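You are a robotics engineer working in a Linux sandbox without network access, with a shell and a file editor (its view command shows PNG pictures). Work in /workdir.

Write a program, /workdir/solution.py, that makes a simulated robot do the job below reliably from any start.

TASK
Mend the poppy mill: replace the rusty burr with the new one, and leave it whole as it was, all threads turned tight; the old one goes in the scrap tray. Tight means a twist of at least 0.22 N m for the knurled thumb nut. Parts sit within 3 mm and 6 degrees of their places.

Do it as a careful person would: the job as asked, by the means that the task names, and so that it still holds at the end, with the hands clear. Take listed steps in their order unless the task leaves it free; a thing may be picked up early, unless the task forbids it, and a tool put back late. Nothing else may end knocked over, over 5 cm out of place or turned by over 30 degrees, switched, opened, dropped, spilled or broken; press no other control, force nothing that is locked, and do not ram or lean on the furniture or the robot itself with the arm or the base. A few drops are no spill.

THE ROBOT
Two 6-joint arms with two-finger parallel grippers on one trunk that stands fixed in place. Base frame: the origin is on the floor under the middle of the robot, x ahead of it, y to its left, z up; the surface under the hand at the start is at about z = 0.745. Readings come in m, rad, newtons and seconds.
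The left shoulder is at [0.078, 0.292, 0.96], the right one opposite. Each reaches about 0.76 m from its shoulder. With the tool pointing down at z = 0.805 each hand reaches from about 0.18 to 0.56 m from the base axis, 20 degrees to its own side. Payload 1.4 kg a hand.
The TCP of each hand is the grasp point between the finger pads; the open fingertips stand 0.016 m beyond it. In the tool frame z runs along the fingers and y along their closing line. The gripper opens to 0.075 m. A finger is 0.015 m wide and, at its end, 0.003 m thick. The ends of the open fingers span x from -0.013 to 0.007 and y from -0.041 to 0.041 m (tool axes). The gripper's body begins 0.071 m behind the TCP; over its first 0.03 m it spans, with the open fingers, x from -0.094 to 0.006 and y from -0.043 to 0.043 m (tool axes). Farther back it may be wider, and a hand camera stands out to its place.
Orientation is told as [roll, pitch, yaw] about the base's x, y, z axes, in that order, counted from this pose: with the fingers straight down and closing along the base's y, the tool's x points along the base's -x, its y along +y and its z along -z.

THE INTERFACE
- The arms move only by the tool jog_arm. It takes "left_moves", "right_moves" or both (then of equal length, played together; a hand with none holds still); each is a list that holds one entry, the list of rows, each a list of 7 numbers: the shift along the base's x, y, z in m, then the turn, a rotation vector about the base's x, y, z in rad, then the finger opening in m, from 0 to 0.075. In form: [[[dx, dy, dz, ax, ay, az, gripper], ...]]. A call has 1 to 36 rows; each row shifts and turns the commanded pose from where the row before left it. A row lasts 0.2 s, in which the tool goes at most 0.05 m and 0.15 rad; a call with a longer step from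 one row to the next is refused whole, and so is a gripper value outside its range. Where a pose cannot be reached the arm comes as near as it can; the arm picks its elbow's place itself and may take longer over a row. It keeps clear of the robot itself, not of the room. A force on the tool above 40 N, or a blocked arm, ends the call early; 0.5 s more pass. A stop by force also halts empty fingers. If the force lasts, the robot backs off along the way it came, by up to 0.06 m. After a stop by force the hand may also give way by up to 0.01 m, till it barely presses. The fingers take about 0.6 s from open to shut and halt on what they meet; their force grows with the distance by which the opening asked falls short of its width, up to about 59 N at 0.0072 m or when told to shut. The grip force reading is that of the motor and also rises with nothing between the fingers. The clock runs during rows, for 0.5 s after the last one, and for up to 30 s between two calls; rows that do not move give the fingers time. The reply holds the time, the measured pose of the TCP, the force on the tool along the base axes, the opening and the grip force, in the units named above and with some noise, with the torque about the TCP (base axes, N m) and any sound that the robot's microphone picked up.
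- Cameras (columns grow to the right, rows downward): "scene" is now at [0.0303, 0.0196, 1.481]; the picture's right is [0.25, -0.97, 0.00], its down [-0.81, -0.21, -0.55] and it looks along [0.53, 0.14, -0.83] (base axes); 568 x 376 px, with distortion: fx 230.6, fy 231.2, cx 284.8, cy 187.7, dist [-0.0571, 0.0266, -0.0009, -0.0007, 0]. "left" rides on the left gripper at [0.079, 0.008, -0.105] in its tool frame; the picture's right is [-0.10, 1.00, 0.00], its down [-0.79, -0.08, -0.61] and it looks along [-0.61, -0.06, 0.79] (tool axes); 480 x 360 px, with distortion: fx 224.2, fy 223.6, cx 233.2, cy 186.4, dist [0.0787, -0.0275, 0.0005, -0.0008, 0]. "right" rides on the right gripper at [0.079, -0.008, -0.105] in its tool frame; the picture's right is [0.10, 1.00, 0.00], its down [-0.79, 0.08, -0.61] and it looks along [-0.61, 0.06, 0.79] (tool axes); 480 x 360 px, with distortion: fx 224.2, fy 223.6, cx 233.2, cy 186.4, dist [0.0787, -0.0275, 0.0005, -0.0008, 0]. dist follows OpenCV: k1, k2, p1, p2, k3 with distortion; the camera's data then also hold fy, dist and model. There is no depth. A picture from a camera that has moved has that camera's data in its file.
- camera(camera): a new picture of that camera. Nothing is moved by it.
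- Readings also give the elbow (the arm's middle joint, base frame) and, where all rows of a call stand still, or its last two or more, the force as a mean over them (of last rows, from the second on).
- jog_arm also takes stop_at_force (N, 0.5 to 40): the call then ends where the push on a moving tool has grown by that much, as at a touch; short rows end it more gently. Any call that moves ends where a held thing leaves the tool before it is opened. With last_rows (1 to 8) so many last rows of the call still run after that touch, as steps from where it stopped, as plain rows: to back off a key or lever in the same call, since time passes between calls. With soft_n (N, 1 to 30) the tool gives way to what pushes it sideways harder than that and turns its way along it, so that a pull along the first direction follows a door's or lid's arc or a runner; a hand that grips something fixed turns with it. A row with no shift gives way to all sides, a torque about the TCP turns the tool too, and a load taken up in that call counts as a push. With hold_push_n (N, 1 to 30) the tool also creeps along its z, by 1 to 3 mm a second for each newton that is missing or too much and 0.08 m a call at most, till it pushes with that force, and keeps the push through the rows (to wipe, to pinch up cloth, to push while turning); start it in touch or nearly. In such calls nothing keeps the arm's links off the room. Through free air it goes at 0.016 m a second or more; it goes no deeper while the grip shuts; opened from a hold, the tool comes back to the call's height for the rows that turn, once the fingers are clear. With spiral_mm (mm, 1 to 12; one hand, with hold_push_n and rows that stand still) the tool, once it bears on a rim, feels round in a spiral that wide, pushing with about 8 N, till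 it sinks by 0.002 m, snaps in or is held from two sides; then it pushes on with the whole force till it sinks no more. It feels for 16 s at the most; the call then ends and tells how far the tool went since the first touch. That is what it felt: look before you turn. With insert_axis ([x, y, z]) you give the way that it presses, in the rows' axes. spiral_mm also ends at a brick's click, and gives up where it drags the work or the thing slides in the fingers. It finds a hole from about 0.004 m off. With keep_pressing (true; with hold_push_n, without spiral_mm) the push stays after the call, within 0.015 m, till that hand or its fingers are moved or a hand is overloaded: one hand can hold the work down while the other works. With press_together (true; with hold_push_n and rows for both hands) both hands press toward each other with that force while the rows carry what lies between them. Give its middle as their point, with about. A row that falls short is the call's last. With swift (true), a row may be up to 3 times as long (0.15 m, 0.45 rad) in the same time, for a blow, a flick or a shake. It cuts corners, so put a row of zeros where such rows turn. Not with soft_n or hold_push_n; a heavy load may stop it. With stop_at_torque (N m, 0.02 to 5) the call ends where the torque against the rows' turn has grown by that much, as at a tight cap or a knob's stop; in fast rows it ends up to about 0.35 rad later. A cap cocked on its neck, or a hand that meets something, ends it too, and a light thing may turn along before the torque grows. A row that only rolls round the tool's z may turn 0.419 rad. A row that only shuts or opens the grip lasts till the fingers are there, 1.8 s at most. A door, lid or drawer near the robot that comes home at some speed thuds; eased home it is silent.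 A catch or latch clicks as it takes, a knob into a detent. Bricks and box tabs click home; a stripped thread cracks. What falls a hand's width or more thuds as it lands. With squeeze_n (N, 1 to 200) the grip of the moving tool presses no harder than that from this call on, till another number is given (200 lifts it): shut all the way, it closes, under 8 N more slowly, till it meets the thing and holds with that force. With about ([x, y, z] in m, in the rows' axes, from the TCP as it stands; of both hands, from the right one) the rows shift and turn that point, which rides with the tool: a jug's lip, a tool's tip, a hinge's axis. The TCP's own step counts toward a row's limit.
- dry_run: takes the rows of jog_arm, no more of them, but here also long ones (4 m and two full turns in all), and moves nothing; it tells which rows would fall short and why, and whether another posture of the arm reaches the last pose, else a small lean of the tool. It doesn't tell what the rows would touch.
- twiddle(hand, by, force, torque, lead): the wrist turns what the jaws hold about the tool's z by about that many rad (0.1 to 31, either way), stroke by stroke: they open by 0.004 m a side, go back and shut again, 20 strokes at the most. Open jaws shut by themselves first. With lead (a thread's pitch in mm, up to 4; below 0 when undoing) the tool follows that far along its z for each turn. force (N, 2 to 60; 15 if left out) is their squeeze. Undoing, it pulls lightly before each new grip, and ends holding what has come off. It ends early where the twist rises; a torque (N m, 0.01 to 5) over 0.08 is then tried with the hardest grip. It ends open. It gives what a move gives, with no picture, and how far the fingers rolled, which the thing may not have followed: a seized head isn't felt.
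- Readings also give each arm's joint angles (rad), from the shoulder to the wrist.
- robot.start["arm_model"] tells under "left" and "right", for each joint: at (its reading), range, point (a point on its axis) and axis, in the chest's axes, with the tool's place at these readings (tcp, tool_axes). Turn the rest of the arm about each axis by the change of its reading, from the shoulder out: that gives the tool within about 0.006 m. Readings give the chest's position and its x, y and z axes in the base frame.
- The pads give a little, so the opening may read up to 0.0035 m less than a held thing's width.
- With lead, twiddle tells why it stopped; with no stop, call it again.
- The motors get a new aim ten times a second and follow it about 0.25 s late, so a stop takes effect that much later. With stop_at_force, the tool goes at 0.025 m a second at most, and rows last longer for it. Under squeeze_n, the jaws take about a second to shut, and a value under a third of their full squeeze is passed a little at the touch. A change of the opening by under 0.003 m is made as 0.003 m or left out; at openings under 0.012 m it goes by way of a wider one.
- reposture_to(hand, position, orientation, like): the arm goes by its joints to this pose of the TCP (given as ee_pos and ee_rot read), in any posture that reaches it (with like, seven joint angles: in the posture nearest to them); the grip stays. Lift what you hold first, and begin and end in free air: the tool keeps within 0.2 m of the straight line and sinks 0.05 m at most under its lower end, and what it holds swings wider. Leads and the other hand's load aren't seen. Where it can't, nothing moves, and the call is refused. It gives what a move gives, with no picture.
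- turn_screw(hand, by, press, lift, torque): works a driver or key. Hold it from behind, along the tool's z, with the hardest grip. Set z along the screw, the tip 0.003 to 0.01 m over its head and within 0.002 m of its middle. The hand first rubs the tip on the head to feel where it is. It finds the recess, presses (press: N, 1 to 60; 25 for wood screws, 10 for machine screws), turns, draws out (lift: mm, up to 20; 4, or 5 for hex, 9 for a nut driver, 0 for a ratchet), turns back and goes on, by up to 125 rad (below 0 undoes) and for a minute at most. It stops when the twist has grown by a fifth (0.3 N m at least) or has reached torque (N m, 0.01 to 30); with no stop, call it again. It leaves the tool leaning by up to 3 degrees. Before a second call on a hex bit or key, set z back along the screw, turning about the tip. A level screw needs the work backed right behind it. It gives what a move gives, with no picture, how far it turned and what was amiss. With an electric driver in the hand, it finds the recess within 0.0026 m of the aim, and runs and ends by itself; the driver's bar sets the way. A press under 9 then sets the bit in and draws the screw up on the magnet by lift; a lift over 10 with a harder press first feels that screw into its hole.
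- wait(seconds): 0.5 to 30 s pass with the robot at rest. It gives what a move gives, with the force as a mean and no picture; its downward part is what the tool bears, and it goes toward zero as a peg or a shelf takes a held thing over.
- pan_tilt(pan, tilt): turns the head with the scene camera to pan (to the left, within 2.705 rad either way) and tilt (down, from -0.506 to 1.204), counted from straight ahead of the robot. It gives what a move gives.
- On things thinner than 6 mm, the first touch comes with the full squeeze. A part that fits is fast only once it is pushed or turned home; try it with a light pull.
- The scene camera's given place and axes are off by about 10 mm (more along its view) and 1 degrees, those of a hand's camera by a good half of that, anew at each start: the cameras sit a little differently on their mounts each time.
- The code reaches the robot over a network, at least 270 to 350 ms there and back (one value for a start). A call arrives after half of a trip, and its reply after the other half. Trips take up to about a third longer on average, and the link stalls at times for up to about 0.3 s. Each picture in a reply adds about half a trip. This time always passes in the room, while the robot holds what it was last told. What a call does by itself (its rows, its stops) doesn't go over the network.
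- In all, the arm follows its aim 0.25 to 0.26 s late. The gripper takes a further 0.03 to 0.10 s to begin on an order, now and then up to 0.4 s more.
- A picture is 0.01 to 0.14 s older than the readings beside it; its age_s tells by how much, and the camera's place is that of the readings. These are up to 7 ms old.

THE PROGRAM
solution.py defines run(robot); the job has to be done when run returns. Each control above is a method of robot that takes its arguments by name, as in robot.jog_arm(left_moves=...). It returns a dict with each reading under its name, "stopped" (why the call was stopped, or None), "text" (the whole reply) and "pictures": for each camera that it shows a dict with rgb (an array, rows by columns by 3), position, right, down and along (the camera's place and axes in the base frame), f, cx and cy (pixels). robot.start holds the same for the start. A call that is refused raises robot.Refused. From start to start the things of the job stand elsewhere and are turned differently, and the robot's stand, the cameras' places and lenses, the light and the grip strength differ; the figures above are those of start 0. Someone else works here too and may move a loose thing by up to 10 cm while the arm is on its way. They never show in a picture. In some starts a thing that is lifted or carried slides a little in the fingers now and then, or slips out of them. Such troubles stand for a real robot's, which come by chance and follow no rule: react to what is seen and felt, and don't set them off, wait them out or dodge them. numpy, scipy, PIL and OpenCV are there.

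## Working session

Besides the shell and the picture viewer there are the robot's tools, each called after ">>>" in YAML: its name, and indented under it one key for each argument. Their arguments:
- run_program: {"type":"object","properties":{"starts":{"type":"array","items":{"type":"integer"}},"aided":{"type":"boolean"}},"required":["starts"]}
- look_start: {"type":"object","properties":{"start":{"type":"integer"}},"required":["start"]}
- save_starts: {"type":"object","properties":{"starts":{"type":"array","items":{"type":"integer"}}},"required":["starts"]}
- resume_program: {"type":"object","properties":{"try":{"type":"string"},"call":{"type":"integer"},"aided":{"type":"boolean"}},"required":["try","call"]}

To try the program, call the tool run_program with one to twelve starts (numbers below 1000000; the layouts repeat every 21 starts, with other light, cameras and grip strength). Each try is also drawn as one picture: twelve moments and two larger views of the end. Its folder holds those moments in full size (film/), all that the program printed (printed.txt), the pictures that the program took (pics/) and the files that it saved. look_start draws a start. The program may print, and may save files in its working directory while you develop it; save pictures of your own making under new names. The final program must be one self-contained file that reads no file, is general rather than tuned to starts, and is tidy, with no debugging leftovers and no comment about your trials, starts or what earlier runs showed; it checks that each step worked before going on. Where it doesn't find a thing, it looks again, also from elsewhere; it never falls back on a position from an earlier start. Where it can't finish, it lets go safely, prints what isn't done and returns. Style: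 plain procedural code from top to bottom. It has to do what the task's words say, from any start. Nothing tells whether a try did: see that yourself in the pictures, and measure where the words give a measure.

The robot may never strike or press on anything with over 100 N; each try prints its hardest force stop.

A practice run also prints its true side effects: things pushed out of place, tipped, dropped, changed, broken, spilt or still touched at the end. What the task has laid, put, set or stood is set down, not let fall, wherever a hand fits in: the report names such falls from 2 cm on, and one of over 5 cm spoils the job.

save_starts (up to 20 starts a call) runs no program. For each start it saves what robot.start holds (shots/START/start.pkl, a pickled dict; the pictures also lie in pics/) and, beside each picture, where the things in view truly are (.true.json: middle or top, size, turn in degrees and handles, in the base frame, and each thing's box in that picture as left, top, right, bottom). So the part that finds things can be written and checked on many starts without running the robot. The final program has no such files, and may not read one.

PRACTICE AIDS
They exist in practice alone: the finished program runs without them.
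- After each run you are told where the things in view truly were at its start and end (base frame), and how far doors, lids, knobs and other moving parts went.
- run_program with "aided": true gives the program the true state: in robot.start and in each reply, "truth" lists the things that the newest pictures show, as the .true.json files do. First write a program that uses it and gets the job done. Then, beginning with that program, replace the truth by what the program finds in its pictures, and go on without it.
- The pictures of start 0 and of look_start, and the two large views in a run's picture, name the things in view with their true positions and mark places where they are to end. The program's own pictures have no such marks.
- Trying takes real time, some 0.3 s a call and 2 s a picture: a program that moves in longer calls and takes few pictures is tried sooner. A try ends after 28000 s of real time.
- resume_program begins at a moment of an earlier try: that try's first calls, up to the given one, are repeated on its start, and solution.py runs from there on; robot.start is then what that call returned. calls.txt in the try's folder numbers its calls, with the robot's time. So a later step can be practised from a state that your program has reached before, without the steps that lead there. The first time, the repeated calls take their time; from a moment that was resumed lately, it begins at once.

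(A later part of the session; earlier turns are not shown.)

View /workdir/v/a.png

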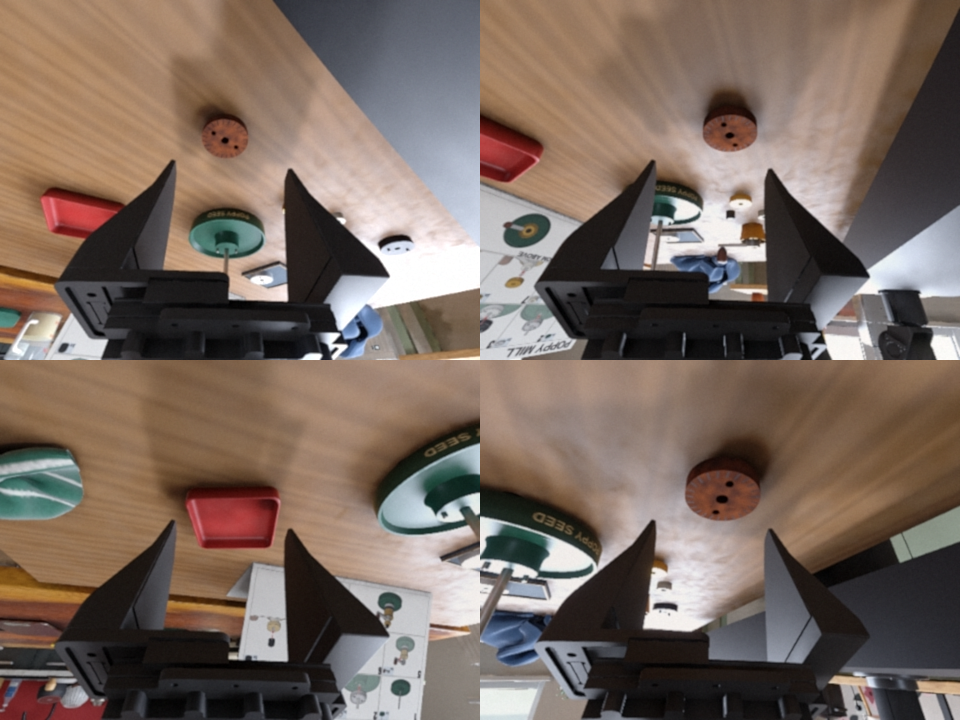

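```bash
cd /workdir && wc -l src/*.py && cat dev.py && cat go.sh
```

```text
  493 src/a_base.py
  397 src/b_vision.py
  133 src/c_plan.py
  772 src/d_steps.py
 1795 total
"""development harness: builds sol.py, records, keeps checkpoints, replays and logs"""
import sys,os,pickle,importlib.util,traceback,time,glob
import numpy as np, cv2
from scipy.spatial.transform import Rotation as Rot
np.set_printoptions(precision=1,suppress=True,linewidth=220)
def source(): return ''.join(open(f).read() for f in sorted(glob.glob('/workdir/src/*.py')))
def load(text=None):
    path='/tmp/sol_%d.py'%os.getpid()
    open(path,'w').write(text or source())
    spec=importlib.util.spec_from_file_location('sol',path); m=importlib.util.module_from_spec(spec); spec.loader.exec_module(m); return m
class End(BaseException): pass
class Refused(Exception): pass
def folder(run): return sorted(glob.glob(f"/workdir/runs/{run}*"),key=len)[0]
def records(folder):
    out=[]
    with open(folder+'/rec.pkl','rb') as f:
        while True:
            try: out.append(pickle.load(f))
            except Exception: return out
def pack(r):
    r=dict(r); r['pictures']={k:{**p,'rgb':cv2.imencode('.png',p['rgb'],[cv2.IMWRITE_PNG_COMPRESSION,1])[1]} for k,p in r.get('pictures',{}).items()}; return r
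def unpack(r):
    r=dict(r); r['pictures']={k:{**p,'rgb':cv2.imdecode(p['rgb'],1)} for k,p in r.get('pictures',{}).items()}; return r
class Robot:
    """live, or replaying a record whose first entry is call n0"""
    def __init__(s,live=None,old=None,n0=0,save=None):
        s.live=live; s.old=old; s.n=s.n0=n0; s.f=open(save,'wb') if save else None
        s.Refused=live.Refused if live else Refused; s.truth={}; s.seen={}; s.t=0; s.last=None; s.log=print
        s.start=unpack(old[0][2]) if old else live.start; s.put('start',{'n0':n0},s.start)
    def put(s,k,kw,r):
        if s.f: pickle.dump((k,kw,pack(r)),s.f); s.f.flush()
        s.t=r.get('time_s',s.t); s.reply=r
        if 'left_width' in r: s.last=r
        if r.get('pictures'):
            s.seen={t['name']:t for t in r.get('truth',[]) if 'centre' in t}; s.truth.update(s.seen)
    def spy(s):
        if s.live and s.spying: r=s.live.camera(camera='scene'); s.n+=1; s.put('spy',{},r); return True
    spying=False
    def __getattr__(s,k):
        def call(**kw):
            if s.live: r=getattr(s.live,k)(**kw)
            else:
                while s.n+1-s.n0<len(s.old) and s.old[s.n+1-s.n0][0]=='spy': s.n+=1
                if s.n+1-s.n0>=len(s.old): raise End('end of record')
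                k0,kw0,r=s.old[s.n+1-s.n0]
                if k0!=k or any((h+'_moves' in kw)!=(h+'_moves' in kw0) for h in('left','right')): raise End(f'replay diverges at {s.n+1}: {k0} vs {k}')
                r=unpack(r)
            s.n+=1; s.put(k,kw,r)
            x=' | '.join(l for l in r.get('text','').split('\n') if l and not l.startswith(('time_s','left_','right_','chest','head pan','left j','right j','stops so')))
            if k=='jog_arm' and (r['stopped'] or x): s.log('  !!',x[:260])
            return r
        return call
def save_state(sol,r,index,path):
    w={k:v for k,v in vars(sol.world).items() if k!='robot'}; pickle.dump(dict(world=w,index=index,n=r.n,truth=r.truth),open(path,'wb'))
STATE=('p','R','place','left_at')
def load_state(sol,r,path):
    """the saved state, with the constants of the present code"""
    st=pickle.load(open(path,'rb')); W=sol.world; start=pickle.load(open('/workdir/shots/0/start.pkl','rb'))
    class R0: pass
    R0.start=start; sol.set_up(R0); fresh=dict(vars(W)); vars(W).update(st['world']); W.robot=r; r.truth={**st['truth'],**r.truth}
    for k,v in fresh.items():
        if hasattr(v,'bands'):
            old=getattr(W,k); vars(old).update({a:b for a,b in vars(v).items() if a not in STATE and (a in CONST or a not in vars(old))})
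        elif hasattr(v,'side'):
            old=getattr(W,k); vars(old).update({a:b for a,b in vars(v).items() if a not in vars(old) or a in('low','high')})
    if 'doubt' not in vars(pickle.load(open(path,'rb'))['world']['old']):
        for t in W.things:
            if t.place=='table' and t is not W.foot: t.doubt=.015 if t in(W.new,W.tray) else .003; t.p=np.r_[t.p[:2],.006*(t is W.new)]
    W.body_margin=0.
    if not hasattr(W,'cap_fast'): W.cap_fast=W.cap.place=='mill'
    return st['index']
CONST=('bands','hue','seat','grip','width','bore','marks','power','weight','extras')
def play(sol,r,f,state=None,main=None,keep=True,until=None,draw=None,data=None,stop=None):
    import hooks
    first=load_state(sol,r,state) if state else 0
    hooks.install(sol,r,f,draw,stop,data); plan,attempt=sol.plan,sol.attempt; count=[first]
    def counted(step,parts):
        if keep: save_state(sol,r,count[0],f'state_{r.n}.pkl')
        if until is not None and count[0]>=until: raise End(f'before step {until}')
        r.log('=== step',count[0]); count[0]+=1; return attempt(step,parts)
    sol.attempt=counted; sol.plan=lambda:plan()[first:]
    if state: sol.set_up=lambda robot:None
    try: (main or (lambda sol,r:sol.run(r)))(sol,r)
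    except End as e: print('End',e); print('End',e,file=f)
    except Exception as e: traceback.print_exc(file=f,limit=-3); print('EXC',repr(e)[:200])
    f.flush()
def run(robot,resume=None,main=None,patch=None,spy=False,**options):
    text=source(); open('sol.py','w').write(text); sol=load(text); t=time.time()
    r=Robot(robot,None,resume[1] if resume else 0,'rec.pkl')
    r.spying=spy
    if patch: patch(sol,r)
    play(sol,r,open('log.txt','w'),resume and f'{folder(resume[0])}/state_{resume[1]}.pkl',main,**options)
    print('calls',r.n,'t',r.t,'real',round(time.time()-t))
#!/bin/bash
# go.sh 'arguments of dev.run'
printf "import sys\nsys.path.insert(0,'/workdir')\nimport dev\n$2\ndef run(robot):\n    dev.run(robot,$1)\n" > /workdir/solution.py
```

```bash
cd /workdir && cat src/a_base.py
```

```text
"""Mends the poppy mill.

The left hand takes the mill apart, parks the parts on the table and builds it up again with the
new burr. The right hand takes the rusty burr to the scrap tray.

The arms are soft and their readings are off, so every picture of the mill also corrects a model
of the arm that took it. Heights are counted from the table top, and the place of a hand is its
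grip point, just behind the finger tips.
"""
from types import SimpleNamespace

import cv2
import numpy as np
from numpy.linalg import inv, norm, solve
from scipy.spatial.transform import Rotation

MM = 0.001
DEG = np.pi / 180
UP = np.array([0.0, 0.0, 1.0])
TABLE = 0.745

# The arms. The joints give like springs, and friction keeps them short of their aim.
JOINTS = [0, 1, 3, 4, 5, 6]
SHOULDER, ELBOW = np.eye(6)[1:3]
STIFFNESS = np.array([80.0, 80.0, 80.0, 10.0, 10.0, 10.0])
FRICTION = np.array([0.008, 0.021, 0.019, 0.014, 0.011, 0.009])
LAG = np.array([0.0, 0.0, 0.0, 0.09, 0.09, 0.09])
LEAST_MOVE = np.array([0.0015, 0.003, 0.004, 0.003, 0.003, 0.003])
LOAD_SAG = np.array([0.0, 0.003, 0.003, 0.008, 0.008, 0.0])
ELBOW_RANGE = 0.6, 2.6
STAND_FRONT = 0.156
STAND_TOP = 0.135
SHOULDER_FRONT = 0.075
SHOULDER_RADIUS = 0.05

# Errors of an arm's readings: joint zeros, sag under the reach and under the hand's own weight,
# place of the base, seat of the hand, and a remainder that holds only near one posture.
USUAL_ERRORS = np.r_[np.zeros(6), 0, 0.07, 0, 0.08, 0.04, 0, 0, 0.05, 0.06, 0.03, 0, 0, np.zeros(15)]
ERROR_SPREAD = np.r_[[0.035] * 6, [0.04] * 12, 0.015, 0.015, 0.005, [0.001] * 3, [0.008] * 3,
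                     [0.0007] * 3, [0.004] * 3]
REMAINDER = slice(27, 33)

# The hand, in tool axes from the grip point. A finger's outline is given from its pad.
DOWN = np.diag([-1.0, 1.0, -1.0])
GRIP_POINT = np.array([0.0, 0.0, 10.0]) * MM
HAND_MASS = np.array([-40.0, 0.0, -120.0]) * MM
WIDE_OPEN = 0.075
FINGER = np.array([[-55.9, 2.4, -52.1], [-34.5, 1.0, -27.4], [-15.2, 0.1, -4.0], [-4.8, 0.0, 6.0], [6.0, 0.0, 6.0],
                   [6.0, 2.6, 6.0], [7.3, 6.5, -22.0], [7.8, 15.5, -45.0], [8.1, 20.6, -58.0]]) * MM
FINGER_ROOT = np.array([[9.0, 27.0, -70.0], [9.0, 27.0, -85.0], [-75.0, 3.0, -76.0]]) * MM
RAIL = np.array([[9.0, -70.0, -68.0], [9.0, 70.0, -68.0], [9.0, 70.0, -110.0], [9.0, -70.0, -110.0]]) * MM
BODY = np.r_[np.mgrid[-100:12:7j, -75:75:9j, -66:-65].reshape(3, -1).T,
             np.mgrid[54:104:3j, -28:28:3j, -140:-90:3j].reshape(3, -1).T] * MM

# The mill.
AXLE_TOP = 0.152
AXLE_RADIUS = 0.004
PIN = 0.006
PITCH = 0.00125
FREE_TURNS = 6.0
NUT_GRIP = 0.0105
TWIST = 0.40
TIPPED = 34 * DEG
BOARD_FLOOR = 0.006
TRAY_FLOOR = 0.004
RUST_ON_RED = np.float32([3, -2, 0])

world = SimpleNamespace()


class Trouble(Exception):
    """A step did not work."""


# ---------------------------------------------------------------- geometry

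def turn(vector):
    return cv2.Rodrigues(np.asarray(vector, float))[0]


def turn_of(R):
    return Rotation.from_matrix(R).as_rotvec()


def axes_of(vectors):
    u, _, v = np.linalg.svd(np.array(vectors, float).T)
    return u @ v


def wrap(angle, period=2 * np.pi):
    return (angle + period / 2) % period - period / 2


def attitude(yaw, lean):
    """Tool axes. With a positive lean the fingers point forward, away from the hand's camera."""
    return turn(yaw * UP) @ turn([0, -lean, 0]) @ DOWN


def yaw_of(R):
    return np.arctan2(-R[0, 1], R[1, 1])


def heading(yaw):
    return np.array([np.cos(yaw), np.sin(yaw), 0.0])


def circle(count, power=2):
    """Points round a unit circle, or with a high power round a square with blunt corners."""
    angles = np.arange(count) * 2 * np.pi / count
    points = np.c_[np.cos(angles), np.sin(angles), np.zeros(count)]
    return points / norm(points, power, axis=1)[:, None]


def subdivide(corners, count):
    """Evenly spread points on each stretch between corners, and the way the line runs at each."""
    steps = np.diff(corners, axis=0)
    shares = (np.arange(count)[:, None] + 0.5) / count
    return (corners[:-1, None] + shares * steps[:, None]).reshape(-1, 3), np.repeat(steps, count, axis=0)


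def both_fingers(points, opening):
    points = points + [0, opening / 2, 0]
    return np.r_[points, points * [1, -1, 1]]


# ---------------------------------------------------------------- the things of the job

def make_thing(name, bands, hue, seat=0, grip=0, width=0, bore=None, marks=None, extras=(), power=2, weight=0):
    """Sizes in mm, weight in N. A band is a cone (low radius, low z, high radius, high z) and an extra is one
    that stands out along the thing's x. The bore is a radius and the z of its mouth. The hue weighs log
    colours to tell the table from the thing."""
    return SimpleNamespace(name=name, bands=np.array(bands) * MM, hue=np.array(hue, np.float32), seat=seat * MM,
                           grip=grip * MM, width=width * MM, bore=bore and np.array(bore) * MM, marks=marks, power=power,
                           extras=[(np.array([x, 0, 0]) * MM, np.array(band) * MM) for x, band in extras],
                           weight=weight, p=None, R=np.eye(3), doubt=0.0, place="table", holder=None)


def rings(centres, radius, z):
    """Small level circles along a thing's x, as points and tangents."""
    unit = circle(12)
    points = np.concatenate([unit * radius + [x, 0, z] for x in centres]) * MM
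    return points, np.tile(np.cross(UP, unit), (len(centres), 1))


def crank_marks():
    sides = [subdivide(np.array([[18.0, y, 45.0], [56.0, y, 45.0]]) * MM, 10) for y in (-7.0, 7.0)]
    return tuple(np.concatenate(column) for column in zip(*sides, rings([70], 11.5, 78), rings([70], 12, 58)))


def make_things():
    crank = [(x, (9, 40, 9, 46)) for x in (22, 34, 46, 58)] + [(70, (13, 44, 13, 80))]
    burr = dict(bands=[(27, 0, 27, 12)], seat=42, grip=11.5, width=54, bore=(4.5, 12), marks=rings([-16, 16], 2.7, 12),
                weight=2.6)
    world.foot = make_thing("mill", [(67.3, 7.2, 67.9, 29.2)], (3, -3, 0),
                            marks=rings([-16, 16], 2, 49))
    world.old = make_thing("rusty burr", hue=(-3, 4, 0), **burr)
    world.new = make_thing("new burr", hue=(0, 0, -3), **burr)
    world.runner = make_thing("runner", [(27, 0, 27, 14)], (3, 0, -1.5), 54, 14, 54, (4.5, 14), rings([-16, 16], 2, 20),
                              weight=3.0)
    world.hopper = make_thing("hopper", [(24, 0, 24, 8), (24, 8, 29.1, 36.3), (15.5, 36.3, 15.5, 48)], (1, -3, 4),
                              68, 25, 57, (4.4, 46.4), crank_marks(), extras=crank, weight=5.0)
    world.collar = make_thing("collar", [(12, 0, 12, 12)], (0, 0, -4), 116, 12, 24, (5, 12), weight=0.3)
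    world.nut = make_thing("nut", [(17.8, 4, 17.8, 14)], (0, -2, 3), 128, 12, 35, (4, 14), weight=0.8)
    world.cap = make_thing("cap", [(8.8, 0, 8.4, 15.5)], (2, 0, 0), 143, 12.5, 18)
    world.tray = make_thing("scrap tray", [(55.5, 4, 55, 21.5)], (-2, 2, 0), power=12)
    world.stack = [world.old, world.runner, world.hopper, world.collar, world.nut, world.cap]
    world.things = [world.foot, world.tray, world.new] + world.stack
    for part in world.stack:
        part.place = "mill"
    world.crank_yaw = None
    world.board = None
    world.cap_fast = True


def mill_shape():
    """The foot with the parts that are on it and what shows of the axle, as one thing."""
    bands = list(world.foot.bands) + [np.array([18, 29.2, 18, 42]) * MM]
    extras = []
    for part in world.stack:
        lift = np.array([0, part.p[2], 0, part.p[2]])
        bands += list(part.bands + lift)
        extras += [(part.R @ middle, band + lift) for middle, band in part.extras if world.crank_yaw is not None]
    if bands[-1][3] < AXLE_TOP:
        bands.append([AXLE_RADIUS, bands[-1][3], AXLE_RADIUS, AXLE_TOP - 0.4 * MM])
    return SimpleNamespace(bands=np.array(bands), extras=extras, p=world.foot.p, R=np.eye(3), bore=None, power=2)


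def move_mill(p):
    world.foot.p = np.array([p[0], p[1], 0.0])
    for part in world.stack:
        part.p = world.foot.p + (part.seat if part.p is None else part.p[2]) * UP


def loose_seat(part):
    """The height at which a part rests when it is only laid on the mill."""
    return part.seat + FREE_TURNS * PITCH * (part is world.nut)


def in_tray(thing):
    return thing is world.old and np.abs((thing.p - world.tray.p) @ world.tray.R)[:2].max() < 0.027


def cones(thing):
    """The middle of each cone of a thing in its own axes, with the cone's band."""
    return [(np.zeros(3), band) for band in thing.bands] + thing.extras


def cone_points(middle, band, power=2):
    unit = circle(24, power)
    return middle + np.r_[unit * band[0] + band[1] * UP, unit * band[2] + band[3] * UP]


# ---------------------------------------------------------------- model of an arm

def make_arm(start, name, side):
    model = start["arm_model"][name]
    origin = np.array(start["chest position"]) - TABLE * UP
    axis = np.array(model["axis"])[JOINTS]
    low, high = np.array(model["range"])[JOINTS].T
    low[2], high[2] = ELBOW_RANGE
    return SimpleNamespace(name=name, side=side, at=np.array(model["at"])[JOINTS], low=low, high=high,
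                           point=np.array(model["point"])[JOINTS] + origin, axis=axis / norm(axis, axis=1)[:, None],
                           tcp=np.array(model["tcp"]) + origin, tool=axes_of(model["tool_axes"]),
                           errors=USUAL_ERRORS.copy(), doubt=np.diag(ERROR_SPREAD ** 2),
                           friction=FRICTION.copy(), bias=np.zeros(6), opening=WIDE_OPEN,
                           part=None, load=0.0, checked_at=None)


def forward(arm, q):
    """Pose and Jacobian of the TCP as the robot reckons them."""
    R, shift, axes, points = np.eye(3), np.zeros(3), [], []
    for axis, point, angle in zip(arm.axis, arm.point, q - arm.at):
        axes.append(R @ axis)
        points.append(R @ point + shift)
        R = R @ turn(axis * angle)
        shift = points[-1] - R @ point
    p = R @ arm.tcp + shift
    return p, R @ arm.tool, np.c_[np.cross(axes, p - np.array(points)), axes].T


def sag_loads(arm, q):
    _, R, J = forward(arm, q)
    return -J[2], J[3:].T @ np.cross(UP, R @ HAND_MASS)


def true_pose(arm, q):
    """Pose and Jacobian of the grip point, with the arm's known errors taken out."""
    errors = arm.errors
    reach, wrist = sag_loads(arm, q)
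    p, R, J = forward(arm, q + errors[0:6] + (errors[6:12] + LOAD_SAG * arm.load) * reach + errors[12:18] * wrist)
    lever = R @ (GRIP_POINT + errors[21:24])
    J[:3] += np.cross(J[3:].T, lever).T
    return p + lever + errors[18:21] + errors[27:30], turn(errors[30:33]) @ R @ turn(errors[24:27]), J


def error_slopes(arm):
    """How the hand's shift and turn depend on each of the arm's errors."""
    _, R, J = true_pose(arm, arm.q)
    reach, wrist = sag_loads(arm, arm.q)
    return np.c_[J, J * reach, J * wrist, np.eye(6, 3), np.kron(np.eye(2), R), np.eye(6)]


def bearing(arm, p):
    return np.arctan2(p[1] - arm.point[0, 1], p[0] - arm.point[0, 0])


def joints_for(arm, p, R, q=None):
    """Joint readings that truly give a pose, and the angle by which they stay within their ranges."""
    if q is None:
        out = bearing(arm, p)
        q = np.array([-arm.side * out, 0.6, 1.6, 1.0, 1.57, arm.side * wrap(yaw_of(R) - out)])
    for _ in range(20):
        p_now, R_now, J = true_pose(arm, q)
        miss = np.r_[p - p_now, turn_of(R @ R_now.T)]
        if np.abs(miss).max() < 5e-5:
            return q, min((q - arm.low).min(), (arm.high - q).min())
        step = solve(J.T @ J + 1e-5 * np.eye(6), J.T @ miss)
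        q = q + step * min(1.0, 0.4 / np.abs(step).max())
    return q, -1.0


def set_joints(arm, q):
    arm.q = q
    arm.p, arm.R, _ = true_pose(arm, q)
    if arm.part:
        arm.part.p, arm.part.R = arm.p + arm.R @ arm.hold_p, arm.R @ arm.hold_R


def read(reply):
    """Take over the readings. The tool's pose is read more finely than the joints, so both count."""
    weights = np.repeat([10.0, 1.0], 3)
    for arm in (world.left, world.right):
        q = np.array(reply[arm.name + "_joint angles"])[JOINTS]
        p, R, J = forward(arm, q)
        R_read = Rotation.from_euler("xyz", reply[arm.name + "_ee_rot"]).as_matrix() @ DOWN
        miss = np.r_[reply[arm.name + "_ee_pos"] - TABLE * UP - p, turn_of(R_read @ R.T)] * weights
        J = J * weights[:, None]
        set_joints(arm, q + solve(J.T @ J + np.eye(6), J.T @ miss))
        arm.width = reply[arm.name + "_width"]
    heard = str(reply.get("heard"))
    world.cap_fast = "snap" in heard or (world.cap_fast and "pop" not in heard)


# ---------------------------------------------------------------- motion

def send(arm, commands, **options):
    """Play joint commands, one a row."""
    commands = np.clip(commands, arm.low - 0.15 * ELBOW + 0.01, arm.high + 0.05 * ELBOW - 0.01)
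    p, R, _ = forward(arm, arm.command)
    rows = []
    for q in commands:
        p_next, R_next, _ = forward(arm, q)
        step = np.r_[p_next - p, turn_of(R_next @ R.T)].round(7)
        count = int(max(norm(step[:3]) / 0.049, norm(step[3:]) / 0.148) / (3 if options.get("swift") else 1)) + 1
        rows += [(step / count).tolist() + [float(arm.opening)]] * count
        p, R = p_next, R_next
    arm.command = commands[-1]
    for begin in range(0, len(rows), 36):
        reply = world.robot.jog_arm(**{arm.name + "_moves": [rows[begin:begin + 36]]}, **options)
        read(reply)
        stopped = reply["stopped"] or "out of reach" in reply["text"]
        if stopped:
            world.body_margin += 0.008 * ("robot's body" in reply["text"])
            read(world.robot.wait(seconds=1.0))
            arm.command = arm.q
            break
    if arm.part and arm.width < arm.part.width - 0.006:
        part, arm.part, arm.load = arm.part, None, 0.0
        part.place = "lost"
        raise Trouble(f"the {part.name} slipped out of the fingers")
    if stopped:
        raise Trouble(f"the {arm.name} arm was stopped")


def aim_for(arm, q, push=0.0):
    """The aim that holds the arm in a posture while it bears its load and pushes down with a force."""
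    weight = arm.part.weight if arm.part else 0.0
    return q + arm.bias + (weight - push) * forward(arm, q)[2][2] / STIFFNESS


def drive(arm, path, push=0.0, free=True, **options):
    """Follow a joint path, each joint led by its friction, and end by pushing down with a force.
    Moves through free air also teach how much lead each joint needs. Gives the way each joint last went."""
    start = anchor = arm.q
    padded = np.vstack([start, path, path[-1]])
    way, commands = np.zeros(6), []
    for behind, q, ahead in zip(padded, path, padded[2:]):
        moved = np.abs(q - anchor) > LEAST_MOVE
        way, anchor = np.where(moved, np.sign(q - anchor), way), np.where(moved, q, anchor)
        commands.append(aim_for(arm, q) + arm.friction * way + LAG * (ahead - behind) / 0.4)
    commands.append(aim_for(arm, path[-1], push) + arm.friction * way)
    arm.load = arm.part.weight if arm.part and push <= 0 else 0.0
    send(arm, commands, **options)
    if free and not push:
        short = np.clip(path[-1] - arm.q, -0.01, 0.01) * (np.abs(arm.q - start) > 0.02)
        arm.bias = arm.bias + 0.3 * short
        arm.friction = np.clip(arm.friction + 0.2 * short * way, 0.5 * FRICTION, 2 * FRICTION)
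    return way


def creep(arm, change, last_way):
    """Move joints by small amounts. One that goes on the way it last went needs no new lead."""
    way = np.sign(change)
    fresh = aim_for(arm, arm.q) + change + 0.7 * arm.friction * way
    send(arm, [np.where(way * last_way > 0, arm.command + 0.9 * change, fresh)])
    return way


def rock(arm, push):
    """Work a held part along the axle: rock the wrist while pushing."""
    angles = np.arange(12) * np.pi / 4
    sway = np.c_[np.zeros((12, 3)), np.cos(angles), np.sin(angles), np.sin(1.5 * angles)]
    send(arm, aim_for(arm, arm.q, push) + sway * (arm.friction + 0.025))


def settle(arm):
    """After a stop the robot's aim is only roughly known. Shaken ever less, the joints come to rest on it."""
    sway = np.repeat(np.r_[np.linspace(2.5, 0.7, 8) * (-1) ** np.arange(8), 0], 2)
    send(arm, arm.command + sway[:, None] * FRICTION)
    arm.command, arm.bias = arm.q, np.zeros(6)


def press(arm, push):
    """Push down, with the arm eased each time to where the held part leads it, till it sinks no more."""
    for _ in range(6):
        height = arm.p[2]
        drive(arm, [arm.q], push=push)
        if arm.p[2] > height - MM:
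            return


def pace(arm, path, step, swing=0.25):
    """Spread a joint path over rows of at most that step and swing, with a soft start and end."""
    poses = [forward(arm, q) for q in path]
    lengths = np.cumsum([0] + [max(norm(b[0] - a[0]) / step, norm(turn_of(b[1] @ a[1].T)) / swing, 1e-9)
                               for a, b in zip(poses, poses[1:])])
    count = int(1.5 * lengths[-1]) + 1
    times = np.arange(1, count + 1) / count
    reached = (times - np.sin(2 * np.pi * times) / (4 * np.pi)) * lengths[-1]
    return [np.array([np.interp(length, lengths, column) for column in np.transpose(path)]) for length in reached]


def line(arm, p, R):
    """Joint path that takes the hand straight to a pose."""
    swing = turn_of(R @ arm.R.T)
    count = int(max(norm(p - arm.p) / 0.02, norm(swing) / 0.1)) + 1
    path = [arm.q]
    for share in np.arange(1, count + 1) / count:
        q, room = joints_for(arm, arm.p + share * (p - arm.p), turn(share * swing) @ arm.R, path[-1])
        if room < -0.05:
            raise Trouble(f"the {arm.name} hand cannot reach")
        path.append(q)
    return path


def column(arm, q, top):
    """Joint path straight up from a posture to a height, or as far as the arm reaches."""
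    p, R, _ = true_pose(arm, q)
    path = [q]
    while p[2] < top - MM:
        p = p + min(0.008, top - p[2]) * UP
        q, room = joints_for(arm, p, R, q)
        if room < 0.015:
            break
        path.append(q)
    return path


def go(arm, p, R, step=0.04, **options):
    return drive(arm, pace(arm, line(arm, p, R), step, 0.13), **options)


def travel(arm, p, R):
    """Go up, across above everything on the table, and down to a pose. An empty hand opens wide."""
    arm.opening = 0.0 if arm.part else WIDE_OPEN
    goal, room = joints_for(arm, p, R)
    if room < 0:
        raise Trouble(f"the {arm.name} hand cannot reach")
    top = AXLE_TOP + 0.028 + (arm.part.grip if arm.part else 0.012)
    rise, sink = column(arm, arm.q, top), column(arm, goal, top)[::-1]
    legs = [leg for leg in (rise, np.linspace(rise[-1], sink[0], 12), sink) if len(leg) > 1]
    drive(arm, [q for leg in legs for q in pace(arm, leg, 0.06)], swift=True)


def nudge(arm, p, tolerance, leeway=1.2 * MM):
    """Close in on a point with the wrist while friction holds the other joints. The shoulder helps
    where the height is off by more than the leeway."""
    way, R = np.zeros(6), arm.R
    for _ in range(6):
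        miss = p - arm.p
        level = abs(miss[2]) < leeway
        if (level and norm(miss[:2]) < tolerance) or norm(turn_of(arm.R @ R.T)) > 2.5 * DEG:
            return
        J = true_pose(arm, arm.q)[2][:3]
        change = np.zeros(6)
        if level:
            change[3:5] = solve(J[:2, 3:5], miss[:2])
        else:
            change[[1, 3, 4]] = solve(J[:, [1, 3, 4]], miss)
        way = creep(arm, change * (np.abs(change) * norm(J, axis=0) > 0.6 * tolerance), way)


def dip(arm, depth, push=0.0):
    """Lower or raise the hand by the shoulder alone, which keeps it closest to its spot."""
    change = -depth / true_pose(arm, arm.q)[2][2, 1] * SHOULDER
    drive(arm, pace(arm, [arm.q, arm.q + change], 0.004), push=push, free=False)


def go_exactly(arm, p, R, tolerance, step=0.04):
    way = go(arm, p, R, step)
    for _ in range(3):
        if norm(p - arm.p) < 0.004 and norm(turn_of(R @ arm.R.T)) < 0.02:
            break
        change = joints_for(arm, p, R, arm.q)[0] - arm.q
        way = creep(arm, change * (np.abs(change) > LEAST_MOVE), way)
    nudge(arm, p, tolerance)


def reach_down(arm, p, R, overshoot):
    """Line the hand up a little above a point, with the finger tips clear of the table, and sink to it.
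    A hand that sinks past it by more than the overshoot is raised again."""
    arc = true_pose(arm, joints_for(arm, p, R, arm.q)[0])[2][:3, 1]
    go_exactly(arm, p + 0.005 * arc / arc[2], R, 1.5 * MM, step=0.02)
    way = np.zeros(6)
    for _ in range(6):
        if not -overshoot < arm.p[2] - p[2] < MM:
            way = creep(arm, (p[2] - arm.p[2]) / arc[2] * SHOULDER, way)


def set_fingers(arm, opening):
    """Work the fingers, with the arm relaxed where it stands."""
    arm.opening = min(opening, WIDE_OPEN)
    send(arm, [arm.q + arm.bias])
```

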